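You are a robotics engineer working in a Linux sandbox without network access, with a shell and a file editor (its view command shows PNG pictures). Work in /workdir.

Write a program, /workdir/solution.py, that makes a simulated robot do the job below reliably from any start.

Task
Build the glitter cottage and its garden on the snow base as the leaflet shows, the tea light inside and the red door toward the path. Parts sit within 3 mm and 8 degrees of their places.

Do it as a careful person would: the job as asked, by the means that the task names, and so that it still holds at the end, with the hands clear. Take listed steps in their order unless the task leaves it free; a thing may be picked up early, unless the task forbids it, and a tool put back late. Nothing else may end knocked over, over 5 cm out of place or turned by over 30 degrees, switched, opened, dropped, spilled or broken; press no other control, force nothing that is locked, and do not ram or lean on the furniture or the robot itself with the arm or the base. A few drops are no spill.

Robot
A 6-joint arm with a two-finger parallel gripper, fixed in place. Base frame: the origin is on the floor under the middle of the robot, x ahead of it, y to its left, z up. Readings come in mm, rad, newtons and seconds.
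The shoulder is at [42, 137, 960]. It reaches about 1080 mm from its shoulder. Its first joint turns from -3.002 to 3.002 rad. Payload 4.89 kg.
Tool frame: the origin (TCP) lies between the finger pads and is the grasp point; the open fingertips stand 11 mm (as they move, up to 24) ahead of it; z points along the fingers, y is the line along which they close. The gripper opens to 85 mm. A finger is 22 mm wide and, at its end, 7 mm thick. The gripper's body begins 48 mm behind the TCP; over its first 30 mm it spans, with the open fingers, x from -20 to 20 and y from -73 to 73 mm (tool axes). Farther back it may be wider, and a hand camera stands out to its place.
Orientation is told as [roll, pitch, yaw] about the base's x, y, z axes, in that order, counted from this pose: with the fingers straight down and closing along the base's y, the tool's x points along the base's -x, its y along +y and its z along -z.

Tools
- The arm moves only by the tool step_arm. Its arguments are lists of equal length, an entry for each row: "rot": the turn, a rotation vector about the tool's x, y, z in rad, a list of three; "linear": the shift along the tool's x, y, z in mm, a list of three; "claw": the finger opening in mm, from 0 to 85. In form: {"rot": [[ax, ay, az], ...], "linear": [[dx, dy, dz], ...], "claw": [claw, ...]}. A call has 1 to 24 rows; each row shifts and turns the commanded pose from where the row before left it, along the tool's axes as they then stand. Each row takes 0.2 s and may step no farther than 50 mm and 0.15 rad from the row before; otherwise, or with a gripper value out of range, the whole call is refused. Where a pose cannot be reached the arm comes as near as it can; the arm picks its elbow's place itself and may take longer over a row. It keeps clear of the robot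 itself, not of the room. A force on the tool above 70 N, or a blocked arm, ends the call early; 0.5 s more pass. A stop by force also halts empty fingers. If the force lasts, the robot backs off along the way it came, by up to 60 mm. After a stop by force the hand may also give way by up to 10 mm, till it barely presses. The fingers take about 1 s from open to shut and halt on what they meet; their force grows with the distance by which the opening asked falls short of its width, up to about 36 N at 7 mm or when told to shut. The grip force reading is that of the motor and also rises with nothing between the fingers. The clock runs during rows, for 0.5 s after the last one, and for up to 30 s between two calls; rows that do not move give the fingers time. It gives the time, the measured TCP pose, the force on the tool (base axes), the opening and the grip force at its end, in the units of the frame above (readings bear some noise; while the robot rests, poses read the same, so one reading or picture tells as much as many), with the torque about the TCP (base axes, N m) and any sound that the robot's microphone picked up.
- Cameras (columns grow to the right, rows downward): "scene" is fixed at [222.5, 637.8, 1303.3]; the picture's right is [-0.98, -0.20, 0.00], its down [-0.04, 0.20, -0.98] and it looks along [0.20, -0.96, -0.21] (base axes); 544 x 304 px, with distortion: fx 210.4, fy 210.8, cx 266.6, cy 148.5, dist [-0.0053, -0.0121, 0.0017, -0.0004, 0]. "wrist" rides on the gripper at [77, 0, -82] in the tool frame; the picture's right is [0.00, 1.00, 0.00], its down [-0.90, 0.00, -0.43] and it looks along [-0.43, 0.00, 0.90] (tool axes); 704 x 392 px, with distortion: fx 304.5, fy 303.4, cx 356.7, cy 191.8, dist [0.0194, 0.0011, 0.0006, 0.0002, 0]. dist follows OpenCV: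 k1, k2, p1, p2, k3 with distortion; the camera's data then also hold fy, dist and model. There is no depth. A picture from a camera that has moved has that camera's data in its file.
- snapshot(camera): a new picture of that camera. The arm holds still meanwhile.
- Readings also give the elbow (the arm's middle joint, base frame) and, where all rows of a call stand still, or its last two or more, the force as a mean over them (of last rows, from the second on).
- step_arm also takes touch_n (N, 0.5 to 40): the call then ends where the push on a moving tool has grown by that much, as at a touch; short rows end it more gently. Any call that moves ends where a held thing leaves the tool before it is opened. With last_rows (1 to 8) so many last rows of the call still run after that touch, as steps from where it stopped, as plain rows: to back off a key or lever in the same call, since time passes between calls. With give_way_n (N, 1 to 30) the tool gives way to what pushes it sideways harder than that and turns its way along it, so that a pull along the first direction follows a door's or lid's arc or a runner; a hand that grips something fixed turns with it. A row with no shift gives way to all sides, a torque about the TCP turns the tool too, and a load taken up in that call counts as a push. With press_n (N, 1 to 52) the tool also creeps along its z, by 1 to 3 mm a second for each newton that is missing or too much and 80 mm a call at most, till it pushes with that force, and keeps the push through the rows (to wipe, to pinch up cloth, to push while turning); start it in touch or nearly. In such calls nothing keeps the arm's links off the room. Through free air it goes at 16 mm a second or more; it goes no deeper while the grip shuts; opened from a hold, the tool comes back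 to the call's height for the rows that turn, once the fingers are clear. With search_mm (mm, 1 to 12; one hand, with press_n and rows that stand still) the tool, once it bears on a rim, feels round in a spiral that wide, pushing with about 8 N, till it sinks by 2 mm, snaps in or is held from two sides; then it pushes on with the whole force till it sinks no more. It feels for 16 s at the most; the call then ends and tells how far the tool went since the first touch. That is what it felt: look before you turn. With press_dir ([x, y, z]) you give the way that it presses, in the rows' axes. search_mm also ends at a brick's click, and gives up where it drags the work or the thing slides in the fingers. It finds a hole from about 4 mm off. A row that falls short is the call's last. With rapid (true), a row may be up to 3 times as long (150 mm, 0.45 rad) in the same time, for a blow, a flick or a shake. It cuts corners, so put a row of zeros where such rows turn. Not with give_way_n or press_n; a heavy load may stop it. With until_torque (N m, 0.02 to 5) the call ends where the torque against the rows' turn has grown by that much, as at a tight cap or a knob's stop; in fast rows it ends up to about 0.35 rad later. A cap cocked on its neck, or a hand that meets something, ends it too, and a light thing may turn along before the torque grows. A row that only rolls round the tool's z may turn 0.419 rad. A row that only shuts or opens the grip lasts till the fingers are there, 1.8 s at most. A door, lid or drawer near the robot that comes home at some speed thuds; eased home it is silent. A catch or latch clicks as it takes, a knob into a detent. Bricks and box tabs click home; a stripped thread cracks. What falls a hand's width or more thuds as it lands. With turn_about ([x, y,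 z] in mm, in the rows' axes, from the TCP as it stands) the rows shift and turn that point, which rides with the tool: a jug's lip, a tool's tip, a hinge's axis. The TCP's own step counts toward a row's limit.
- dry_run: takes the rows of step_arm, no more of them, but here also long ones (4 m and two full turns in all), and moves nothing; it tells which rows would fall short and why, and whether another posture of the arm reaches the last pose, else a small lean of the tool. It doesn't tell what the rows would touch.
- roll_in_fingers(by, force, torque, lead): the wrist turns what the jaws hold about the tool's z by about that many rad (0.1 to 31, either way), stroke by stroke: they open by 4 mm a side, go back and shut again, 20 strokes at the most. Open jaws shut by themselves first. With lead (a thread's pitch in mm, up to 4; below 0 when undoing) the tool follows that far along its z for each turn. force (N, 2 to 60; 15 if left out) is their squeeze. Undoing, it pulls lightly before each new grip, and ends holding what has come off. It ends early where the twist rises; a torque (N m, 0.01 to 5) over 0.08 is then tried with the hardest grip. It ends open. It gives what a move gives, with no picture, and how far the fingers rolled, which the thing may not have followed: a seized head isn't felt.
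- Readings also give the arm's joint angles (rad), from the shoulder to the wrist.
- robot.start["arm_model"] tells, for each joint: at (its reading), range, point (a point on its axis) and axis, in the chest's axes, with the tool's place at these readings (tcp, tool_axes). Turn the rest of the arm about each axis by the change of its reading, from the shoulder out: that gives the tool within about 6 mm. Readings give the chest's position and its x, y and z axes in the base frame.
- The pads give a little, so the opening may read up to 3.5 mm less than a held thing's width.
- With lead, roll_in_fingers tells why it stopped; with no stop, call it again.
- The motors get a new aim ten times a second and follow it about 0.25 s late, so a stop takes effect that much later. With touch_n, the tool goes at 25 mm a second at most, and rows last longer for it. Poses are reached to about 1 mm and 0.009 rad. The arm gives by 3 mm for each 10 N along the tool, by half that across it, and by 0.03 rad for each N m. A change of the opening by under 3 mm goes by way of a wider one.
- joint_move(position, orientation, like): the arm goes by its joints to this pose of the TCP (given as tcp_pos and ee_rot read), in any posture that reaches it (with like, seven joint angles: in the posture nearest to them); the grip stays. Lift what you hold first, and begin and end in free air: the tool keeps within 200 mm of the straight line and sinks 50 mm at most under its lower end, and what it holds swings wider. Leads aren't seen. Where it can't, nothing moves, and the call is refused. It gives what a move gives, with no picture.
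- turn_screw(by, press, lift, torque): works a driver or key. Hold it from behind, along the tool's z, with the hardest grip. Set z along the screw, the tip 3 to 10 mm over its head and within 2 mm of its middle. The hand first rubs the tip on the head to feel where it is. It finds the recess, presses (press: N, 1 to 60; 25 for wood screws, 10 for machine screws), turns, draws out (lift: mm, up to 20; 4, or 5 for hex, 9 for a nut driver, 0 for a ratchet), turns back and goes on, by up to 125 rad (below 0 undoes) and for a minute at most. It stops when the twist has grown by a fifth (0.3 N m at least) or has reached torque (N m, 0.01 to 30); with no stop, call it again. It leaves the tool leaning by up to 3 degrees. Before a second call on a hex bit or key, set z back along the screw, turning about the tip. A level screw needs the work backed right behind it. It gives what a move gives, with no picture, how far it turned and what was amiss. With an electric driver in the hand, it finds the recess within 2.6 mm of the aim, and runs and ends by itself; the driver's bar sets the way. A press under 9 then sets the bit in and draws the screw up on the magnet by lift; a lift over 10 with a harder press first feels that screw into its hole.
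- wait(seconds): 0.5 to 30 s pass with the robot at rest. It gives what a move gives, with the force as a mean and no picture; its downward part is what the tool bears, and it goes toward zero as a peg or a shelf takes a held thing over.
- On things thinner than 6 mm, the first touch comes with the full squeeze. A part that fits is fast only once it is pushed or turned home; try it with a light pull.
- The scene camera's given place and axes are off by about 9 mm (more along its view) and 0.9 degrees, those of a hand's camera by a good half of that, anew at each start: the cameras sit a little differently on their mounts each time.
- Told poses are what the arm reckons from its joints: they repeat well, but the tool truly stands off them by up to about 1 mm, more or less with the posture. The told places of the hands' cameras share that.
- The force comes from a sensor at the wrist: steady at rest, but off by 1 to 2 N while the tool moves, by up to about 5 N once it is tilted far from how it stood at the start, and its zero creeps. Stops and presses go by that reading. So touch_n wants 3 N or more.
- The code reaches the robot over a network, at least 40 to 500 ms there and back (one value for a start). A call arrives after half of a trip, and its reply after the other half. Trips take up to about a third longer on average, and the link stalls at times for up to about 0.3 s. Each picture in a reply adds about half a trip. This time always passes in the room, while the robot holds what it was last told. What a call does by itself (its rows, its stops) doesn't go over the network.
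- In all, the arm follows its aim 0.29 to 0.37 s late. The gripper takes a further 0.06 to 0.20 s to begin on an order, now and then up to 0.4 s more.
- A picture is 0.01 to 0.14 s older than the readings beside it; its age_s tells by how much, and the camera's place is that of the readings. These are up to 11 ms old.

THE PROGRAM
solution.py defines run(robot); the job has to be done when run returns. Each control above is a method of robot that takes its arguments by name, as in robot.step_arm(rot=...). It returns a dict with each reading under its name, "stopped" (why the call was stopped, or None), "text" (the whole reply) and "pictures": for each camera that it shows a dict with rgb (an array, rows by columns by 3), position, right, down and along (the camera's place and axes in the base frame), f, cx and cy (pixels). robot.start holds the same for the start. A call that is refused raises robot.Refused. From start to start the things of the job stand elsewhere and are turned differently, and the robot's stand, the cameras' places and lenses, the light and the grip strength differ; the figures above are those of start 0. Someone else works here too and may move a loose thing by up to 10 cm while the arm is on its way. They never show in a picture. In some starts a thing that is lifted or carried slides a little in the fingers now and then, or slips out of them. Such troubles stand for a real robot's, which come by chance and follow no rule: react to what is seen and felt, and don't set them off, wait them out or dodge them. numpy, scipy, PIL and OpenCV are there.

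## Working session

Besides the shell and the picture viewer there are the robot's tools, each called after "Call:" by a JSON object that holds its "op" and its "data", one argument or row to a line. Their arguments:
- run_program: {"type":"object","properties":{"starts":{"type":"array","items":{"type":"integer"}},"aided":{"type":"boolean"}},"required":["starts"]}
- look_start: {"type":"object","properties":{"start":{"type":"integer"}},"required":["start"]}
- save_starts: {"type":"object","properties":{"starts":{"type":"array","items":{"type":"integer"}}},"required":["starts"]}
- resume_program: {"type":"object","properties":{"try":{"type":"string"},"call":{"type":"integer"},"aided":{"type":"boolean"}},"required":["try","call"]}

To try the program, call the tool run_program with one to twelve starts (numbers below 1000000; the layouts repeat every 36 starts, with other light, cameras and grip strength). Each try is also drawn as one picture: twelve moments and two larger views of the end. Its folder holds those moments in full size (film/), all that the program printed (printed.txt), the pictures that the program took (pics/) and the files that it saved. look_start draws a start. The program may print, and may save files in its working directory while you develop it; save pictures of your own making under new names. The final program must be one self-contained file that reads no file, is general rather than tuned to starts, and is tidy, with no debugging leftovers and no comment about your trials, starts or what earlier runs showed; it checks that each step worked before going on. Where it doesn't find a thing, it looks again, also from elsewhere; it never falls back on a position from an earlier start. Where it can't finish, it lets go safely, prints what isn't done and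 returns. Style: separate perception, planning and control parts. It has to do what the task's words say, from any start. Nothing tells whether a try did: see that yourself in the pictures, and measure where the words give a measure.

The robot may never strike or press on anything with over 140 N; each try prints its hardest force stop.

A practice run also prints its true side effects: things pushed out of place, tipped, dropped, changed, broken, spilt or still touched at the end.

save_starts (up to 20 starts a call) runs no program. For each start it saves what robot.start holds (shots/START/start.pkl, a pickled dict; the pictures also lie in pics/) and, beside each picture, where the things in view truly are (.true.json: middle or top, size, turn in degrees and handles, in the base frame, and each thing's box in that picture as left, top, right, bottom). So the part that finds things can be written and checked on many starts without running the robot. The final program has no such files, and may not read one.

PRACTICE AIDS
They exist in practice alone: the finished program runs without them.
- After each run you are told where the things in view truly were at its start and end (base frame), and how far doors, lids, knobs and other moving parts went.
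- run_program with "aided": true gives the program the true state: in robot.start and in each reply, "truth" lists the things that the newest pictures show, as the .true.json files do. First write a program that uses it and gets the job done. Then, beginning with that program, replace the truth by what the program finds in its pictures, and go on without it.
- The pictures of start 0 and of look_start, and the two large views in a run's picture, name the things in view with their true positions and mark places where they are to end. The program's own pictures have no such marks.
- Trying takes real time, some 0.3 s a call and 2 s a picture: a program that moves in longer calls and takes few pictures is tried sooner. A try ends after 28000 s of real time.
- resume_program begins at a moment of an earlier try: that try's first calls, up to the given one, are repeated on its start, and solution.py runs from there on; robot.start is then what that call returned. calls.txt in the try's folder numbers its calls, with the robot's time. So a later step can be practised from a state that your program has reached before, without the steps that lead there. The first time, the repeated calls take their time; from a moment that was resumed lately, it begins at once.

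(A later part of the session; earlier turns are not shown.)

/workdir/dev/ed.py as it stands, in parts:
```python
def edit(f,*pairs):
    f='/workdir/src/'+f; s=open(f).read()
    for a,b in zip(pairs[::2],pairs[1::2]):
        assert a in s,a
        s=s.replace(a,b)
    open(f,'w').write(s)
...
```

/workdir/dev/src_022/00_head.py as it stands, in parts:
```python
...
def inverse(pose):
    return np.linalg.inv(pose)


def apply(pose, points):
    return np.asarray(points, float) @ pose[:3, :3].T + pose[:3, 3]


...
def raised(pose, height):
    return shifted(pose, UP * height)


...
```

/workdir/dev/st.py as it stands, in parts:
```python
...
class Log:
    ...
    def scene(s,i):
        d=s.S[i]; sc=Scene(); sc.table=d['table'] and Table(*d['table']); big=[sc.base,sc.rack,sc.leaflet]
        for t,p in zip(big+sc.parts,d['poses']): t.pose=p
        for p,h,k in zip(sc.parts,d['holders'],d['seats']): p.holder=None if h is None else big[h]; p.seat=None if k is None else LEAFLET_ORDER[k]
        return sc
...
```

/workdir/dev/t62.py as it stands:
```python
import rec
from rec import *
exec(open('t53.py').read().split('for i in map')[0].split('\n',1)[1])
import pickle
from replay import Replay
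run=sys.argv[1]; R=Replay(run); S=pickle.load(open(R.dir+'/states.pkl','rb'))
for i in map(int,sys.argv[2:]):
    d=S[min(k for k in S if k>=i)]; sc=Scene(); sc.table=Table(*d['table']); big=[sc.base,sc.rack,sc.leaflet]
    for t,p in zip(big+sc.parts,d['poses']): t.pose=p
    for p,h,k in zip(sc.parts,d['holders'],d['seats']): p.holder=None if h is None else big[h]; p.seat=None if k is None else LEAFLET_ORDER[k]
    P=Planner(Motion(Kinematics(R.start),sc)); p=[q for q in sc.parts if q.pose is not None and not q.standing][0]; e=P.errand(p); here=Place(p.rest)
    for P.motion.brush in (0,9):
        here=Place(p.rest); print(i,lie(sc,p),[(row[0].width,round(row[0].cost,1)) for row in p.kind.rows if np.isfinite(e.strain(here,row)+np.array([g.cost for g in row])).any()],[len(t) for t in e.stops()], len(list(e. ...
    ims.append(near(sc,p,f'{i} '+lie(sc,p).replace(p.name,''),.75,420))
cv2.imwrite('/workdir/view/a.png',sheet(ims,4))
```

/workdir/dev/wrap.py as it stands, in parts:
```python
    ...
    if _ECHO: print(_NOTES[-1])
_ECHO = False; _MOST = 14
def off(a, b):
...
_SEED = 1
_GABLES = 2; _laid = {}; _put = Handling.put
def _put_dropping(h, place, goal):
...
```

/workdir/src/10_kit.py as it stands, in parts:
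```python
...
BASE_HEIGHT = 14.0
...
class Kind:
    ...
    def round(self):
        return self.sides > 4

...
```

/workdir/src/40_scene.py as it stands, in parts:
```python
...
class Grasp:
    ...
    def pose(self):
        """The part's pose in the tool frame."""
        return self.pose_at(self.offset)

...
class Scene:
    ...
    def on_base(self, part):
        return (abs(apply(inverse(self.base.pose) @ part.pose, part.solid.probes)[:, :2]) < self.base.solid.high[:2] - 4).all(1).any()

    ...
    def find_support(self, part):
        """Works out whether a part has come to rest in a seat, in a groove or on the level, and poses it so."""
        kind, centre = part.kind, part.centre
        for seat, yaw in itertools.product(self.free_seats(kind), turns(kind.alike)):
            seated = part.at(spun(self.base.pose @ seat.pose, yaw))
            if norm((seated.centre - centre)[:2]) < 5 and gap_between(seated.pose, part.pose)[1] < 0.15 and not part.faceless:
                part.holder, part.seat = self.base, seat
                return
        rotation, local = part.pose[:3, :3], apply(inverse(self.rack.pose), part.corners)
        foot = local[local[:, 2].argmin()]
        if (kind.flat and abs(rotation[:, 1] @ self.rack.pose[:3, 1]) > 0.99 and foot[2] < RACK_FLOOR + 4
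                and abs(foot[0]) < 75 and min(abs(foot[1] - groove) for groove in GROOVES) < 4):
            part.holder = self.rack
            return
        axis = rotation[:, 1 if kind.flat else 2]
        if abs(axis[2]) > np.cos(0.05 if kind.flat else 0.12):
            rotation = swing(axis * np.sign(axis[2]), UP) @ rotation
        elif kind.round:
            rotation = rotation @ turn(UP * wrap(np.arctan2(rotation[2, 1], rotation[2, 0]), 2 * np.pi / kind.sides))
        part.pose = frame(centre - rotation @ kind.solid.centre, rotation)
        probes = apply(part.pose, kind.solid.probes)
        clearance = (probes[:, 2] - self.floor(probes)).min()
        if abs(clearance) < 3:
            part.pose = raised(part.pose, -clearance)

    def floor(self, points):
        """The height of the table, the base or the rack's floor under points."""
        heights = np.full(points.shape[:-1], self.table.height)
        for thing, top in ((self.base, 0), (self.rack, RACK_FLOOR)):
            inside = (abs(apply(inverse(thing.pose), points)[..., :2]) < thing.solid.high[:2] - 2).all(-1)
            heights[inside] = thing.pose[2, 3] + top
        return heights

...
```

```bash
cd /workdir; cat src/80_job.py src/70_arm.py
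```

```text
# =============================================================================
# The job
# =============================================================================

class Job:
    """Fills the seats in the leaflet's order; after any trouble it looks at everything again and plans anew."""

    PATIENCE = 30   # what may be spent on one seat: a move costs 1, a trouble 1 more, and an impasse 5 more

    def __init__(self, robot):
        self.cell = Cell(robot)
        self.scene = self.cell.scene
        self.planner = Planner(self.cell.motion)
        self.handling = Handling(self.cell)
        self.homes = {}
        self.calibrated = self.surveyed = self.inspected = False

    @property
    def open_seats(self):
        return [seat for seat in LEAFLET_ORDER if not self.scene.is_filled(seat)]

    def home(self, thing):
        return self.homes.get(thing, thing.pose)

    def transfer(self, transfer):
        note("  plan", transfer.part.name, transfer.cost, np.degrees(np.arccos(min(1, -transfer.grip.pose[2, 2]))), transfer.grip.width,  #DBG
             "seat" if transfer.place.seat else transfer.goal[:3, 3])  #DBG
        self.handling.transfer(transfer)

    def clear_away(self, part, away_from):
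        transfer = next(self.planner.errand(part).asides([away_from]), None)
        if not transfer:
            raise Impasse(f"the {part.name} is in the way of the {away_from.name}")
        self.transfer(transfer)

    def slide(self, slide):
        """Slides the base or the rack, or else first takes away one of the parts in its way."""
        self.homes.setdefault(slide.thing, slide.thing.pose)
        if slide.blockers:
            return self.clear_away(slide.blockers[0], slide.thing.at(slide.goal))
        note("  plan slide", slide.thing.name, off(slide.thing.pose, slide.goal))  #DBG
        self.handling.slide(slide)

    def rack_return(self):
        """The slide that puts the rack back, if it was moved and is no longer needed nearer."""
        rack, home = self.scene.rack, self.home(self.scene.rack)
        distance, angle = gap_between(rack.pose, home)
        orderly = all(part.pose is not None and part.standing for part in self.scene.parts if part.kind.flat)
        if (distance > 8 or angle > 0.06) and orderly and self.planner.plates_in_reach(home, 8):
            return self.planner.slide_to(rack, home)
        return None

    def put_down(self, seat=None):
        """Takes the held part to the seat if it is gripped well enough for that, else to any safe place."""
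        part, grasp = self.cell.held, self.cell.grasp
        errand = self.planner.errand(part)
        ready = seat and part.kind is seat.kind and grasp.grip.precise and grasp.firm and not (grasp.jammed or part.faceless)
        transfer = ready and errand.held(grasp.actual, seat) or errand.held(grasp.actual)
        if not transfer:
            raise Impasse(f"there is no place to put the {part.name} down")
        self.transfer(transfer)

    def fill(self, seat):
        """Makes one move toward filling a seat. What has fallen, or lies on the base, comes first."""
        scene, planner = self.scene, self.planner
        loose = [part for part in scene.parts if part.pose is not None and not part.home]
        strays = [part for part in loose if scene.on_base(part)]
        parts = [part for part in loose if part.kind is seat.kind]
        if strays and strays[0] not in parts:
            return self.clear_away(strays[0], scene.base)
        parts = strays[:1] or [part for part in parts if not part.standing] or parts
        if not parts:
            raise Impasse(f"the {seat.kind.name} is not in sight")
        slide = self.rack_return() if scene.riders(scene.base) or strays else planner.base_slide(self.home(scene.base))
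        if slide:
            return self.slide(slide)
        for part in parts:
            if part.faceless and part.standing:
                self.cell.find_nose(part)
        transfer = planner.direct(parts, seat)
        slide = not transfer and seat.kind.flat and parts[0].standing and planner.rack_slide(self.home(scene.rack))
        if slide:
            return self.slide(slide)
        transfer = transfer or planner.staged(parts, seat) or next(filter(None, (planner.unblocking(part, seat) for part in parts)), None)
        if transfer:
            return self.transfer(transfer)
        slide = not strays and planner.base_slide(self.home(scene.base))
        if not slide:
            raise Impasse(f"the arm finds no way to bring the {seat.kind.name} to its place")
        self.slide(slide)

    def dislodge(self, seat):
        """Carries or else pushes the fallen part that holds up the work to somewhere else, to plan anew from there."""
        errands = [self.planner.errand(part) for part in self.scene.parts if part.pose is not None
                   and not (part.holder or part.standing) and (part.kind is seat.kind or self.scene.on_base(part))]
        if transfer := next((transfer for errand in errands for transfer in errand.asides([])), None):
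            return self.transfer(transfer)
        push = next(filter(None, (errand.push() for errand in errands)), None)
        if not push:
            raise Impasse(f"the arm finds no way to bring the {seat.kind.name} to its place")
        note("  plan push", push.part.name, push.shift)  #DBG
        self.surveyed = False
        self.handling.push(push)

    def with_least_brush(self, move, seat):
        """Makes a move that leaves the hand full room; only where there is none, one that passes ever closer."""
        motion = self.cell.motion
        try:
            for motion.brush in (0.0, 3.0, 6.0):
                with contextlib.suppress(Impasse):
                    return move(seat)
            motion.brush = 9.0
            return move(seat)
        finally:
            motion.brush = 0.0

    def advance(self):
        """Does the next thing that there is to do."""
        seat = next(iter(self.open_seats), None)
        if not self.calibrated:
            self.cell.calibrate(self.cell.find_table())
            self.calibrated = True
        elif not self.surveyed:
            self.cell.survey()
            self.surveyed = True
        elif self.cell.grasp:
            self.with_least_brush(self.put_down, seat)
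        elif seat:
            try:
                self.with_least_brush(self.fill, seat)
            except Impasse:
                self.with_least_brush(self.dislodge, seat)
        elif slide := self.rack_return():
            self.slide(slide)
        else:
            self.inspected = self.surveyed = self.cell.inspect()

    def build(self):
        """Works till the build has passed its inspection, or patience with one seat runs out. Gives the last trouble."""
        spent, reason = np.zeros(len(LEAFLET_ORDER) + 1), "too many moves"
        while not self.inspected:
            left = len(self.open_seats)
            if spent[left] >= self.PATIENCE:
                return reason
            if not spent[left]: note("==", self.open_seats[0].kind.name if left else "end", self.cell.arm.reply["clock"])  #DBG
            try:
                spent[left] += 1 if self.surveyed else 0.1
                self.advance()
            except Exception as trouble:    # also where a fit or a plan broke down: the answer is to look again
                note("TROUBLE", trouble, "" if isinstance(trouble, Trouble) else "BUG " + _tb.format_exc())  #DBG
                spent[left] += 5 if isinstance(trouble, Impasse) else 1
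                self.surveyed &= bool(self.cell.grasp) and not isinstance(trouble, Surprise)
                reason = str(trouble)
        return None

    def finish(self):
        """Sets down what is still held, and takes the hand away."""
        for step in (self.put_down, self.handling.set_down, self.cell.stand_clear):
            if self.calibrated and (self.cell.grasp or step == self.cell.stand_clear):
                    step()

    def run(self):
        reason = self.build()
        self.finish()
        if reason:
            print(f"Stopped: {reason}.")
        for seat in self.open_seats:
            print(f"Not done: the {seat.kind.name} is not in its place.")
        rack = self.scene.rack
        if rack in self.homes and rack.pose is not None and gap_between(rack.pose, self.homes[rack])[0] > 30:
            print("Not done: the rack is not back where it stood.")


def run(robot):
    Job(robot).run()


# =============================================================================
# Control
# =============================================================================

class Arm:
    """Moves the arm through lists of poses, and takes pictures."""

    def __init__(self, robot):
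        self.robot = robot
        self.reply = robot.start
        self.aim = self.pose
        self.claw = WIDE_OPEN
        picture = robot.start["pictures"]["wrist"]
        self.mount = inverse(self.pose) @ told_camera(picture)
        self.view = View(picture, self.pose, self.mount, self.opening)

    @property
    def pose(self):
        return told_pose(self.reply)

    @property
    def opening(self):
        return self.reply["opening"]

    @property
    def force(self):
        return np.array(self.reply.get("mean force", self.reply["contact_force"]))

    @property
    def torque(self):
        """In N mm, about the TCP."""
        return 1000 * np.array(self.reply["torque"])

    @property
    def holding(self):
        return self.reply["finger_force"] > 4 and self.opening > max(self.claw, 0.7) + 0.5

    @property
    def touched(self):
        """Whether the last move ended at a light touch."""
        return "as much as was asked" in (self.reply["stopped"] or "")

    def follow(self, poses, rest=1, **options):
        """Goes through the poses and rests. Tells why it was stopped, or None."""
        poses = list(poses) + [poses[-1] if len(poses) else self.aim] * rest
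        for first in range(0, len(poses), 24):
            batch = poses[first:first + 24]
            rows = np.array([as_six(inverse(a) @ b) for a, b in zip([self.aim] + batch, batch)])
            try:
                self.reply = self.robot.step_arm(rot=rows[:, 3:].tolist(), linear=rows[:, :3].tolist(),
                                                 claw=[self.claw] * len(batch), **options)
            except self.robot.Refused as refusal:
                return f"a move was refused: {refusal}"
            distance, angle = gap_between(batch[-1], self.pose)
            astray = distance > 10 or angle > 0.06
            self.aim = self.pose if self.reply["stopped"] or astray else batch[-1]
            if self.reply["stopped"] or astray:
                return self.reply["stopped"] or "the arm fell short"
        return None

    def shift(self, shift, step=20.0, **options):
        return self.follow(line_of_poses(self.aim, shifted(self.aim, shift), step), **options)

    def correct(self, goal, step=20.0, **options):
        """Goes straight to a goal, allowing for how far the arm now stands off its aim."""
        aim = frame(self.aim[:3, 3] + goal[:3, 3] - self.pose[:3, 3], goal[:3, :3] @ self.pose[:3, :3].T @ self.aim[:3, :3])
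        return self.follow(line_of_poses(self.aim, aim, step), **options)

    def settle(self, point, goal, tolerance):
        """Brings a point of the tool over a goal, more finely than the arm's smallest step.

        A correction of less than a millimetre is ignored by the arm, but after a small detour along
        one axis it lands anew on that axis. tolerance is a matrix that maps errors (x, y) to a size of 1.
        Gives the number of moves that it took.
        """
        bias = np.zeros((2, 2))
        for attempt in range(24):
            error = (apply(self.pose, point) - goal)[:2]
            if norm(tolerance @ error) < 1 + attempt / 20:
                break
            radial = unit(self.pose[:2, 3])
            axes = np.array([radial, [-radial[1], radial[0]]])
            parts = axes @ error
            axis = np.argmax(norm(axes @ tolerance.T) * abs(parts))
            bias[axis] += 1
            way = np.r_[axes[axis], 0]
            end = shifted(self.aim, -way * parts[axis] / (1 if abs(parts[axis]) > 0.8 else 1 + bias[axis, 0] / 2))
            detour = shifted(end, way * (3 + 0.37 * (attempt % 5)))
            if self.follow([detour, detour, end], rest=1):
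                break
        note("   settled", attempt, error)  #DBG
        return attempt

    def grip(self, claw):
        self.claw = float(np.clip(claw, 0, WIDE_OPEN))
        self.follow([], rest=3)

    def picture(self):
        picture = self.robot.snapshot(camera="wrist")["pictures"]["wrist"]
        self.view = View(picture, self.pose, self.mount, self.opening, self.view)
        return self.view
```

```bash
cd /workdir/dev; cat nt.sh; sh nt.sh 024_start5 385 470 | cut -c1-170 | head -60
```

```text
awk -F'[][]' -v a=$2 -v b=$3 '($2>=a && $2<=b)' ../runs/$1/notes.txt | grep -v -e loose -e settled -e 'as much' -e '] rack' -e shows -e hunted -e 'odd 0' -e '] base' -e '] leaflet' | sed 's/  */ /g' | cut -c1-130
[386] refit rack (0.03 -0.03 -0.19 | 1 0 -1) 0.91 388.42
[386] refit door gable (-0.20 -1.88 -2.62 | -1 -2 6) 0.84 117.51
[391] refit door gable (-0.15 -0.24 -0.15 | -3 -1 2) 0.70 294.59
[392] gripped 2.90 34.60 [ 1.77 -0.11 0.48] (0.17 -0.03 -0.98 | 1 3 1)
[393] held [ 0.86 -0.41 1.05 -0.69 10.17 3.2 ] 0.75
[395] rim [ 0. -6. 0.] 4.99
[395] SLID [ 4.97 -0.4 4.63 -0.69 13.55 3.2 ]
[395] held [ 4.25 -0.67 5.75 2.84 -7.23 10.37] 0.86
[395] refit rack (-0.76 -0.57 -0.32 | -2 -1 -2) 0.86 314.66
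[396] DROP door gable [757.64 -14.68 846.14]
[397] TROUBLE the door gable was dropped 
[405] seed door gable [794. -14. 754.41]
[413] fallen door gable [766.73 -54.09 766.64] 90.12 1.56
[413] plan push door gable [-30.91 8.28 0. ]
[415] refit door gable (-0.17 0.34 -0.50 | 2 -2 6) 0.99 226.51
[419] floor 0.87 -2.18 True [-0.5 1.1 0.1]
[421] pushed True [-9.8 2.1 1.2] [-1.7 2.1 2.3]
[432] seed door gable [794. -62. 770.41]
[440] fallen door gable [767.92 -53.91 766.59] 89.98 1.70
[440] plan push door gable [-11.31 11.31 0. ]
[444] refit door gable (-0.01 -0.04 -0.57 | -1 -1 -1) 0.93 193.86
[447] floor 0.83 -2.30 True [-1. 1.7 1.1]
[449] pushed False [-15.2 15. -0.1] [-0.3 1.4 0.9]
[460] seed door gable [790. -10. 754.41]
[468] fallen door gable [759.57 -42.22 767.76] 72.90 1.60
[468] TROUBLE the arm finds no way to bring the door gable to its place 
```

```bash
cd /workdir/dev; export OMP_NUM_THREADS=1; cat >> t63.py <<'E'
    print('base tilt', sc.base.pose[2,:2].round(4), 'base z', sc.base.pose[2,3]-sc.table.height, 'rack', sc.rack.pose[2,:2].round(4), sc.rack.pose[2,3]-sc.table.height)
    pr=apply(p.pose,p.solid.probes); print('clear',(pr[:,2]-sc.floor(pr)).min())
E
timeout 200 python3 t63.py 024_start5 414 441 2>&1 | grep -v '^   '; grep -n "floor" ../src/*.py | cut -c1-170
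```

```text
414 door gable in base [-143.79    7.24    1.06   -1.29    1.06   -1.06] rest [-143.79    7.24    1.06   -1.29    1.06   -1.06] normal [ 0. -0. -1.]
base tilt [-0. -0.] base z 14.039928212646373 rack [ 0.01 -0.  ] 0.37394058447137013
clear 0.0
441 door gable in base [-143.86    9.06    1.04   -1.29    1.07   -1.08] rest [-143.86    9.06    1.04   -1.29    1.07   -1.08] normal [ 0. -0. -1.]
base tilt [-0.  0.] base z 13.613721877698254 rack [0.01 0.  ] -0.1970274318761085
clear 0.0
../src/37_hunt.py:42:    def __init__(self, part, views, others, table, floor):
../src/37_hunt.py:43:        self.part, self.views, self.others, self.table, self.floor = part, views, others, table, floor
../src/37_hunt.py:74:        return (points[..., 2] - self.floor(points)).min(1)
../src/40_scene.py:48:        """The frame of the floor of the rack's groove under it; None if it is not in the rack."""
../src/40_scene.py:304:        best, floor = None, 0.75
../src/40_scene.py:310:            if merit > floor and match > 0.05 and area > 100:
../src/40_scene.py:311:                best, floor = result.pose, merit
../src/40_scene.py:312:            if floor > 1.05:
../src/40_scene.py:363:            below = np.r_[missed[:2], self.floor(missed[None])[0] + 15]
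../src/40_scene.py:400:        clearance = (probes[:, 2] - self.floor(probes)).min()
../src/40_scene.py:404:    def floor(self, points):
../src/40_scene.py:405:        """The height of the table, the base or the rack's floor under points."""
../src/40_scene.py:413:        return Hunt(part, views, self.things(part), self.table, self.floor)
../src/60_task.py:204:            floor = scene.floor(centre[None])[0]
../src/60_task.py:205:            lying = part.at(shifted(part.pose, shift + UP * (floor - part.corners[:, 2].min())))
../src/60_task.py:206:            others = [thing for thing in self.obstacles if thing is not scene.base or floor != scene.base.pose[2, 3]]
../src/60_task.py:224:        floors = self.scene.floor(np.linspace(behind - 15 * way, behind + shift, 20))
../src/60_task.py:232:            height = max(floors.max() + 0.8, rim[:, 2].min() - 3)
../src/78_hands.py:40:        gap, shut_gap = ((corners[:, 2] - self.scene.floor(corners)).min() / way[2] for corners in tips)
../src/78_hands.py:46:        note("  floor", gap, (arm.pose - hand)[2, 3], touched, arm.force)  #DBG
```

```bash
cd /workdir/dev; export OMP_NUM_THREADS=1; cat > e.py <<'E'
from ed import *
edit('40_scene.py', '''        probes = apply(part.pose, kind.solid.probes)
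        clearance = (probes[:, 2] - self.floor(probes)).min()
        if abs(clearance) < 3:
            part.pose = raised(part.pose, -clearance)
''', '''        self.bed(part, 3)

    def bed(self, part, tolerance):
        """Poses a part that is about as high as its floor right on it."""
        probes = apply(part.pose, part.solid.probes)
        clearance = (probes[:, 2] - self.floor(probes)).min()
        if abs(clearance) < tolerance:
            part.pose = raised(part.pose, -clearance)
''', '''            inside = (abs(apply(inverse(thing.pose), points)[..., :2]) < thing.solid.high[:2] - 2).all(-1)
            heights[inside] = thing.pose[2, 3] + top
''', '''            local = apply(inverse(thing.pose), points)
            inside = (abs(local[..., :2]) < thing.solid.high[:2] - 2).all(-1)
            heights[inside] = (points[..., 2] - local[..., 2] + top)[inside]
''')
edit('60_task.py', "or floor != scene.base.pose[2, 3]]", "or floor < table.height + BASE_HEIGHT - 3]")
edit('80_job.py', '''        strays = [part for part in loose if scene.on_base(part)]
''', '''        for part in loose:
            if not (part.holder or part.standing):
                scene.bed(part, 1.2)
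        strays = [part for part in loose if scene.on_base(part)]
''')
E
python3 e.py; sed -i 's/^_GABLES = 2/_GABLES = 0/; s/_MOST = 14/_MOST = 30/' wrap.py; sh build.sh; sed -i 's/e=P.errand(p); here=Place(p.rest)/sc.bed(p,1.2); e=P.errand(p); here=Place(p.rest)/' t62.py; timeout 300 python3 t62.py 024_start5 414 441 469; cat build.sh; head -30 rec.py | cut -c1-200
```

```text
3129 solution.py
414 door gable a0 z14 r709 [] [2, 4, 48] 16
414 door gable a0 z14 r709 [(np.float64(71.3), np.float64(3.0)), (np.float64(71.3), np.float64(3.0))] [2, 4, 48] 16
441 door gable a0 z14 r710 [(np.float64(71.3), np.float64(3.0)), (np.float64(71.3), np.float64(3.0))] [2, 4, 48] 16
441 door gable a0 z14 r710 [(np.float64(71.3), np.float64(3.0)), (np.float64(71.3), np.float64(3.0))] [2, 4, 48] 16
469 door gable a17 z0 r701 [] [2, 4, 48] 16
469 door gable a17 z0 r701 [] [2, 4, 48] 16
cd /workdir
if [ "$1" = final ]; then cat src/*.py | grep -v '#DBG$' > solution.py; else cat src/*.py dev/wrap.py > solution.py; fi
python -c "import ast;ast.parse(open('solution.py').read())" && wc -l solution.py
"""plans the recovery from each stored fall with the job's own logic"""
from common import *
load()
exec(''.join(open('scn.py').readlines()[2:]).split("if __name__")[0])
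from phys import drop
off=lambda a,b:''
F=[f for n in sorted(glob.glob('falls*.pkl')) for f in pickle.load(open(n,'rb'))]
def restore(f):
    sc,P=setup(f['layout']); big=[sc.base,sc.rack,sc.leaflet]; homes={sc.base:sc.base.pose,sc.rack:sc.rack.pose}
    for t,p in zip(big+sc.parts,f['poses']): t.pose=p.copy()
    for p,h,k in zip(sc.parts,f['holders'],f['seats']): p.holder=None if h is None else big[h]; p.seat=None if k is None else LEAFLET_ORDER[k]
    p=sc.parts[f['part']]; p.forget(); p.pose=f['pose'].copy(); sc.find_support(p); return sc,P,p,homes
def lie(sc,p):
    low=p.corners[:,2].min()-sc.table.height; a=np.degrees(np.arccos(min(1,abs(p.pose[2,1])))) if p.kind.flat else np.degrees(lean_of(p.pose))
    return f"{p.name} a{a:.0f} z{low:.0f} r{norm(p.centre[:2]-[60,0]):.0f}"
class Hands:
    def __init__(s,M,out): s.M=M; s.sc=M.scene; s.out=out; s.hand=s.home=M.overlook(s.sc.table.point(-.4,-.45,380),s.sc.table.point(.25,-.6),SC[0]['mount']); s.rng=np.random.default_rng(0)
    def go(s,goal,op,held=None):
        if not s.M.route(s.hand,goal,op,held): s.out.append('NOROUTE'+('L' if held else 'e')+'%d%d'%tuple(bool(next(s.M.exits(q,s.M.bodies(op,held),s.sc.things(*([held[0]] if held else [])),s.sc.table
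        s.hand=goal
    def transfer(s,t):
        p=t.part; H=p.rest@t.grip.pose; s.out.append((p.name[:4] if p is not s.part else '')+('E' if t.grip.edgewise else '')+'%.0f>%.0f'%tuple(np.degrees(np.arccos(np.clip([-H[2,2],-(t.goal@t.grip.po
        s.go(shifted(H,overhead(p.solid,p.rest,t.grip)*way_up(H)),t.grip.ajar); s.hand=raised(H,22)
        s.go(raised(t.goal@t.grip.pose,t.place.depth+30),t.grip.width,(p,inverse(t.grip.pose)))
        s.hand=shifted(t.goal@t.grip.pose,way_up(t.goal@t.grip.pose)*max(t.place.depth+30,overhead(p.solid,t.goal,t.grip)))
        p.pose=tipped(p.solid,t.goal) if t.place.after else t.goal; p.holder=t.place.holder; p.seat=t.place.seat
    def slide(s,sl): s.out.append('['+sl.thing.name[:4]+']'); s.sc.move(sl.thing,sl.goal)
exec(open('rec_more.py').read())
def recover(f):
    sc,P,p,homes=restore(f); j=Job.__new__(Job); out=[]; j.scene=sc; j.planner=P; j.homes=homes; j.handling=Hands(P.motion,out); j.handling.part=p
```

Call:
{"op": "run_program", "data": {
  "starts": [100,101,102,103,104,105,106,107,108,109,110,125]
}}

```text
start 100: the program ran to its end; ended at 855 s after 393 calls; force stops 0; side effects: none; picture: runs/025_start100/film.png
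truly, at the start (base frame, mm): snow base middle [908.0, 47.0, 757.0], turned -90.0 degrees; door gable middle [926.0, 276.0, 805.0], turned -100.0 degrees; window gable middle [973.0, 268.0, 805.0], turned -100.0 degrees; side wall middle [842.0, 291.0, 784.0], turned -100.0 degrees; picket fence middle [755.0, 306.0, 773.0], turned -100.0 degrees; side wall middle [886.0, 283.0, 784.0], turned -100.0 degrees; picket fence middle [798.0, 299.0, 773.0], turned -100.0 degrees; snowy roof middle [946.0, -243.0, 785.0], turned -89.0 degrees; battery tea light middle [827.0, -307.0, 767.0], turned -53.0 degrees; green brush tree middle [774.0, 34.0, 783.0], turned 169.0 degrees; green brush tree middle [949.0, -113.0, 783.0], turned 104.0 degrees; cream brush tree middle [776.0, -73.0, 783.0], turned -150.0 degrees; toy snowman middle [890.0, -106.0, 777.0], turned -99.0 degrees; toy lantern post middle [733.0, -232.0, 782.0], turned -102.0 degrees
truly, at the end (base frame, mm): snow base middle [895.0, 56.0, 757.0], turned -90.0 degrees; door gable middle [892.0, 56.0, 804.0], turned -90.0 degrees; window gable middle [954.0, 55.0, 804.0], turned -90.0 degrees; side wall middle [923.0, 91.0, 793.0], turned 0.0 degrees; picket fence middle [828.0, 114.0, 772.0], turned 90.0 degrees; side wall middle [923.0, 20.0, 793.0], turned 0.0 degrees; picket fence middle [827.0, -2.0, 772.0], turned -90.0 degrees; snowy roof middle [924.0, 56.0, 847.0], turned 90.0 degrees; green brush tree middle [946.0, 140.0, 790.0], turned 78.0 degrees; green brush tree middle [945.0, -29.0, 790.0], turned -156.0 degrees; cream brush tree middle [874.0, 131.0, 790.0], turned 160.0 degrees; toy snowman middle [876.0, -24.0, 784.0], turned -93.0 degrees; toy lantern post middle [855.0, 86.0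, 789.0], turned -22.0 degrees; cottage leaflet middle [1109.0, 40.0, 883.0], turned -90.0 degrees; slotted drying rack middle [863.0, 287.0, 758.0], turned -100.0 degrees
cpu 102

start 101: the program ran to its end; ended at 1095 s after 454 calls; force stops 0; side effects: none; picture: runs/025_start101/film.png
truly, at the start (base frame, mm): snow base middle [798.0, 143.0, 757.0], turned 174.0 degrees; door gable middle [872.0, 342.0, 805.0], turned -91.0 degrees; window gable middle [920.0, 341.0, 805.0], turned -91.0 degrees; side wall middle [788.0, 344.0, 784.0], turned -91.0 degrees; picket fence middle [699.0, 345.0, 773.0], turned -91.0 degrees; side wall middle [832.0, 343.0, 784.0], turned -91.0 degrees; picket fence middle [743.0, 345.0, 773.0], turned -91.0 degrees; snowy roof middle [911.0, -208.0, 785.0], turned -47.0 degrees; battery tea light middle [774.0, -17.0, 767.0], turned -28.0 degrees; green brush tree middle [838.0, -77.0, 783.0], turned 25.0 degrees; green brush tree middle [677.0, -38.0, 783.0], turned -171.0 degrees; cream brush tree middle [761.0, -268.0, 783.0], turned -119.0 degrees; toy snowman middle [900.0, -84.0, 777.0], turned -95.0 degrees; toy lantern post middle [770.0, -132.0, 782.0], turned -73.0 degrees; slotted drying rack middle [809.0, 343.0, 758.0], turned -91.0 degrees
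truly, at the end (base frame, mm): snow base middle [799.0, 143.0, 757.0], turned 174.0 degrees; door gable middle [799.0, 147.0, 804.0], turned 174.0 degrees; window gable middle [792.0, 86.0, 804.0], turned 174.0 degrees; side wall middle [831.0, 112.0, 793.0], turned -96.0 degrees; picket fence middle [864.0, 205.0, 772.0], turned -6.0 degrees; side wall middle [761.0, 120.0, 793.0], turned -96.0 degrees; picket fence middle [749.0, 217.0, 772.0], turned -6.0 degrees; snowy roof middle [796.0, 117.0, 847.0], turned -6.0 degrees; green brush tree middle [709.0, 103.0, 790.0], turned -2.0 degrees; green brush tree middle [879.0, 84.0, 790.0], turned -17.0 degrees; cream brush tree middle [877.0, 157.0, 790.0], turned 84.0 degrees; toy snowman middle [722.0, 172.0, 784.0], turned 172.0 degrees; toy lantern post middle [834.0, 180.0, 789.0], turned -150.0 degrees; cottage leaflet middle [1059.0, 90.0, 883.0], turned -90.0 degrees; slotted drying rack middle [810.0, 343.0, 758.0], turned -91.0 degrees
cpu 105

start 102: the program ran to its end; ended at 1209 s after 489 calls; force stops 0; side effects: none; picture: runs/025_start102/film.png
truly, at the start (base frame, mm): snow base middle [666.0, -146.0, 757.0], turned 172.0 degrees; door gable middle [718.0, 175.0, 805.0], turned -97.0 degrees; window gable middle [765.0, 169.0, 805.0], turned -97.0 degrees; side wall middle [633.0, 186.0, 784.0], turned -97.0 degrees; picket fence middle [545.0, 197.0, 773.0], turned -97.0 degrees; side wall middle [677.0, 180.0, 784.0], turned -97.0 degrees; picket fence middle [589.0, 192.0, 773.0], turned -97.0 degrees; snowy roof middle [734.0, -323.0, 785.0], turned -8.0 degrees; battery tea light middle [659.0, 58.0, 767.0], turned -37.0 degrees; green brush tree middle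 [740.0, -407.0, 783.0], turned 8.0 degrees; green brush tree middle [561.0, -289.0, 783.0], turned -81.0 degrees; cream brush tree middle [598.0, -363.0, 783.0], turned 54.0 degrees; toy snowman middle [595.0, 84.0, 777.0], turned -73.0 degrees; toy lantern post middle [547.0, -327.0, 782.0], turned -102.0 degrees
truly, at the end (base frame, mm): snow base middle [666.0, -146.0, 757.0], turned 172.0 degrees; door gable middle [666.0, -143.0, 804.0], turned 171.0 degrees; window gable middle [657.0, -204.0, 804.0], turned 171.0 degrees; side wall middle [697.0, -180.0, 793.0], turned 82.0 degrees; picket fence middle [619.0, -70.0, 772.0], turned -8.0 degrees; side wall middle [627.0, -168.0, 793.0], turned -98.0 degrees; picket fence middle [734.0, -88.0, 772.0], turned -8.0 degrees; snowy roof middle [662.0, -174.0, 847.0], turned -8.0 degrees; green brush tree middle [574.0, -183.0, 790.0], turned 88.0 degrees; green brush tree middle [743.0, -209.0, 790.0], turned -9.0 degrees; cream brush tree middle [744.0, -135.0, 790.0], turned -65.0 degrees; toy snowman middle [590.0, -115.0, 784.0], turned 171.0 degrees; toy lantern post middle [701.0, -111.0, 789.0], turned -171.0 degrees; cottage leaflet middle [909.0, -60.0, 883.0], turned -90.0 degrees; slotted drying rack middle [656.0, 183.0, 758.0], turned -97.0 degrees
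cpu 179

start 103: the simulator could not run this start; take another

start 104: the simulator could not run this start; take another

start 105: the program ran to its end; ended at 866 s after 413 calls; force stops 0; side effects: none; picture: runs/025_start105/film.png
truly, at the start (base frame, mm): snow base middle [802.0, 83.0, 757.0], turned -97.0 degrees; door gable middle [827.0, 290.0, 805.0], turned -93.0 degrees; window gable middle [875.0, 287.0, 805.0], turned -93.0 degrees; side wall middle [743.0, 295.0, 784.0], turned -93.0 degrees; picket fence middle [654.0, 300.0, 773.0], turned -93.0 degrees; side wall middle [787.0, 292.0, 784.0], turned -93.0 degrees; picket fence middle [698.0, 298.0, 773.0], turned -93.0 degrees; snowy roof middle [901.0, -257.0, 785.0], turned 157.0 degrees; battery tea light middle [816.0, -98.0, 767.0], turned -133.0 degrees; green brush tree middle [671.0, 202.0, 783.0], turned -52.0 degrees; green brush tree middle [659.0, -200.0, 783.0], turned 145.0 degrees; cream brush tree middle [754.0, -322.0, 783.0], turned 84.0 degrees; toy snowman middle [673.0, 74.0, 777.0], turned 133.0 degrees; toy lantern post middle [806.0, -271.0, 782.0], turned -121.0 degrees
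truly, at the end (base frame, mm): snow base middle [802.0, 84.0, 757.0], turned -97.0 degrees; door gable middle [799.0, 84.0, 804.0], turned -97.0 degrees; side wall middle [833.0, 115.0, 793.0], turned -7.0 degrees; picket fence middle [741.0, 149.0, 772.0], turned -97.0 degrees; side wall middle [826.0, 46.0, 793.0], turned -7.0 degrees; picket fence middle [727.0, 34.0, 772.0], turned 84.0 degrees; snowy roof middle [829.0, 81.0, 847.0], turned -97.0 degrees; green brush tree middle [842.0, -7.0, 790.0], turned -29.0 degrees; green brush tree middle [861.0, 162.0, 790.0], turned 68.0 degrees; cream brush tree middle [789.0, 161.0, 790.0], turned 137.0 degrees; toy snowman middle [773.0, 6.0, 784.0], turned -96.0 degrees; toy lantern post middle [765.0, 118.0, 789.0], turned -38.0 degrees; cottage leaflet middle [1015.0, 71.0, 883.0], turned -90.0 degrees
cpu 103

start 106: the simulator could not run this start; take another

start 107: the program ran to its end; ended at 904 s after 400 calls; force stops 0; side effects: none; picture: runs/025_start107/film.png
truly, at the start (base frame, mm): snow base middle [900.0, -10.0, 757.0], turned -90.0 degrees; door gable middle [937.0, 262.0, 805.0], turned -92.0 degrees; window gable middle [984.0, 260.0, 805.0], turned -92.0 degrees; side wall middle [852.0, 264.0, 784.0], turned -92.0 degrees; picket fence middle [763.0, 268.0, 773.0], turned -92.0 degrees; side wall middle [896.0, 263.0, 784.0], turned -92.0 degrees; picket fence middle [807.0, 266.0, 773.0], turned -92.0 degrees; snowy roof middle [873.0, -345.0, 785.0], turned 169.0 degrees; battery tea light middle [751.0, -307.0, 767.0], turned 65.0 degrees; green brush tree middle [906.0, -233.0, 783.0], turned -88.0 degrees; green brush tree middle [960.0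, -183.0, 783.0], turned 168.0 degrees; cream brush tree middle [738.0, -12.0, 783.0], turned 113.0 degrees; toy snowman middle [819.0, -180.0, 777.0], turned -137.0 degrees; toy lantern post middle [745.0, -130.0, 782.0], turned -95.0 degrees
truly, at the end (base frame, mm): snow base middle [900.0, -10.0, 757.0], turned -90.0 degrees; door gable middle [897.0, -10.0, 804.0], turned -90.0 degrees; side wall middle [929.0, 25.0, 793.0], turned 0.0 degrees; picket fence middle [833.0, 48.0, 772.0], turned -90.0 degrees; side wall middle [929.0, -45.0, 793.0], turned 0.0 degrees; picket fence middle [832.0, -68.0, 772.0], turned 90.0 degrees; snowy roof middle [928.0, -10.0, 847.0], turned -90.0 degrees; green brush tree middle [950.0, 75.0, 790.0], turned -178.0 degrees; green brush tree middle [950.0, -95.0, 790.0], turned -92.0 degrees; cream brush tree middle [879.0, 65.0, 790.0], turned 53.0 degrees; toy snowman middle [880.0, -90.0, 784.0], turned -89.0 degrees; toy lantern post middle [861.0, 20.0, 789.0], turned -85.0 degrees; cottage leaflet middle [1109.0, -10.0, 883.0], turned -90.0 degrees
cpu 95

start 108: the simulator could not run this start; take another

start 109: the simulator could not run this start; take another

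start 110: the simulator could not run this start; take another

start 125: the simulator could not run this start; take another
```

```bash
cd /workdir; ls runs | grep 025; ls runs/025_start103 runs/025_start125 2>&1 | head; cd dev; cat brief.py | head -20; timeout 100 python3 brief.py 025 2>&1 | cut -c1-200; free -m; df -h /workdir | tail -1
```

```text
025_start100
025_start101
025_start102
025_start103
025_start104
025_start105
025_start106
025_start107
025_start108
025_start109
025_start110
025_start125
runs/025_start103:
pics
printed.txt
solution.py

runs/025_start125:
pics
printed.txt
solution.py
import sys,re,glob
for d in sorted(glob.glob('/workdir/runs/'+sys.argv[1]+'*'),key=lambda d:int(d.split('start')[-1])):
    print('#####',d.split('/')[-1]); line=''
    try: L=open(d+'/notes.txt').read().split('\n')
    except Exception as e: print(e); continue
    for l in L:
        m=re.match(r'\[(\d+)\]\s+(.*)',l)
        if not m: continue
        i,t=m.groups(); w=t.split()
        if w[0]=='==': line+=f' |{i} '+(''.join(x[0] for x in w[1:-1]).upper() if len(w)>3 else w[1][:2])+(' t'+w[-1] if w[1]=='end' else '')
        elif w[0]=='calibrated': line+=' cal '+w[1]
        elif w[0]=='plan' and w[1]=='slide': line+=' <slide '+' '.join(w[2:])+'>'
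        elif w[0]=='plan' and w[1]=='push': line+=' <push '+' '.join(w[2:])+'>'
        elif w[0]=='plan':
            k=[j for j,x in enumerate(w) if re.match(r'[\d.]+$|inf',x)][0]
            line+=('' if w[-1]=='seat' else f' <stage {w[k-1]}>')+(f' p{float(w[k+1]):.0f}' if float(w[k+1])>1 else '')
        elif w[0]=='floor' and abs(float(w[1])+float(w[2]))>1.5: line+=' fl'+w[1]+'/'+w[2]
        elif w[0]=='JAM': line+=f' JAM@{i}'
        elif w[0]=='SLID': line+=f' SLID@{i}'
        elif w[0]=='TROUBLE' and 'was dropped' not in t: line+=f' TROUBLE@{i}({" ".join(w[1:])[:60].replace("the ","")})'
##### 025_start100
 |0 TL cal 0.98 <slide snow base (-10.55 -10.66 0.00 | 0 0 -0)> <stage light> p30 |81 WG p30 |101 DG p10 |121 SW SLID@133 |146 SW |168 ro p20 |188 GT p10 |218 GT p10 |248 CT p10 |277 la p10 |301 sn |3
##### 025_start101
 |0 TL cal 0.98 |51 WG p20 |99 DG |122 SW |157 SW |195 ro p30 |218 GT p10 |241 GT p10 |272 CT <stage tree> p30 p10 |323 la p10 |353 sn |382 fe |410 fe |444 en t1052.10
##### 025_start102
 |0 TL cal 0.98 !!@43 left TROUBLE@43(tea light slipped out of fingers) fallen@62(l1 r1.41) |85 WG |117 DG SLID@129 |151 SW |172 SW |203 ro SLID@214 |222 GT !!@234 left TROUBLE@234(green tree slipped 
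##### 025_start103
[Errno 2] No such file or directory: '/workdir/runs/025_start103/notes.txt'
##### 025_start104
[Errno 2] No such file or directory: '/workdir/runs/025_start104/notes.txt'
##### 025_start105
 |0 TL cal 0.98 |49 WG |73 DG |97 SW |131 SW |155 ro p20 |180 GT p10 |206 GT p10 |232 CT p30 |271 la p20 |300 sn |347 fe |372 fe |403 en t825.90
##### 025_start106
[Errno 2] No such file or directory: '/workdir/runs/025_start106/notes.txt'
##### 025_start107
 |0 TL cal 0.98 p10 |51 WG <slide rack (-0.00 0.00 0.00 | -0 0 -279)> p20 |93 DG <slide rack (0.68 0.89 -0.59 | 6 1 281)> p20 |125 SW |153 SW |181 ro p30 |202 GT p10 |227 GT p10 |253 CT p10 |278 la p1
##### 025_start108
[Errno 2] No such file or directory: '/workdir/runs/025_start108/notes.txt'
##### 025_start109
[Errno 2] No such file or directory: '/workdir/runs/025_start109/notes.txt'
##### 025_start110
[Errno 2] No such file or directory: '/workdir/runs/025_start110/notes.txt'
##### 025_start125
[Errno 2] No such file or directory: '/workdir/runs/025_start125/notes.txt'
               total        used        free      shared  buff/cache   available
Mem:            3984         357        3559          13         303        3627
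Swap:              0           0           0
/dev/vda        252G  5.9G   76G   8% /
```

```bash
cd /workdir/runs; for s in 100 101 102 103 104 105 106 107 108 109 110 125; do d=025_start$s; echo "$s pics $(ls $d/pics | wc -l) last $(ls -t --time-style=+%T -l $d/pics | sed -n 2p | awk '{print $6,$7}') first $(ls -tr --time-style=+%T -l $d/pics | sed -n 2p | awk '{print $6,$7}') printed: $(head -c 200 $d/printed.txt)"; done; ls -la --time-style=+%T 025_start103 025_start100
```

```text
100 pics 252 last 00:00:00 000_scene.json first 00:00:00 442_wrist.png printed: cpu 102
101 pics 254 last 00:00:00 000_scene.json first 00:00:00 506_wrist.png printed: cpu 105
102 pics 312 last 00:00:00 000_scene.json first 00:00:00 540_wrist.png printed: cpu 179
103 pics 30 last 00:00:00 000_scene.json first 00:00:00 038_wrist.png printed: 
104 pics 28 last 00:00:00 000_scene.json first 00:00:00 035_wrist.png printed: 
105 pics 246 last 00:00:00 000_scene.json first 00:00:00 464_wrist.png printed: cpu 103
106 pics 28 last 00:00:00 000_scene.json first 00:00:00 037_wrist.png printed: 
107 pics 248 last 00:00:00 000_scene.json first 00:00:00 448_wrist.png printed: cpu 95
108 pics 28 last 00:00:00 000_scene.json first 00:00:00 037_wrist.png printed: 
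109 pics 28 last 00:00:00 000_scene.json first 00:00:00 037_wrist.png printed: 
110 pics 28 last 00:00:00 000_scene.json first 00:00:00 036_wrist.png printed: 
125 pics 28 last 00:00:00 000_scene.json first 00:00:00 035_wrist.png printed: 
025_start100:
total 2144
drwxr-xr-x   4 agent agent    4096 03:34:35 .
drwxr-xr-x 104 agent agent    4096 03:07:17 ..
-rw-r--r--   1 agent agent    8100 00:00:00 calls.txt
drwxr-xr-x   2 agent agent    4096 03:34:35 film
-rw-r--r--   1 agent agent 1285000 00:00:00 film.png
-rw-r--r--   1 agent agent  511242 03:33:56 log.pkl
-rw-r--r--   1 agent agent   19880 03:33:56 notes.txt
drwxr-xr-x   2 agent agent   12288 03:33:48 pics
-rw-r--r--   1 agent agent       8 03:33:56 printed.txt
-rw-r--r--   1 agent agent  161220 03:07:15 solution.py
-rw-r--r--   1 agent agent  174079 03:33:56 states.pkl

025_start103:
total 176
drwxr-xr-x   4 agent agent   4096 03:07:16 .
drwxr-xr-x 104 agent agent   4096 03:07:17 ..
drwxr-xr-x   2 agent agent   4096 03:08:20 .link
drwxr-xr-x   2 agent agent   4096 03:08:20 pics
-rw-r--r--   1 agent agent      0 03:07:16 printed.txt
-rw-r--r--   1 agent agent 161220 03:07:16 solution.py
```

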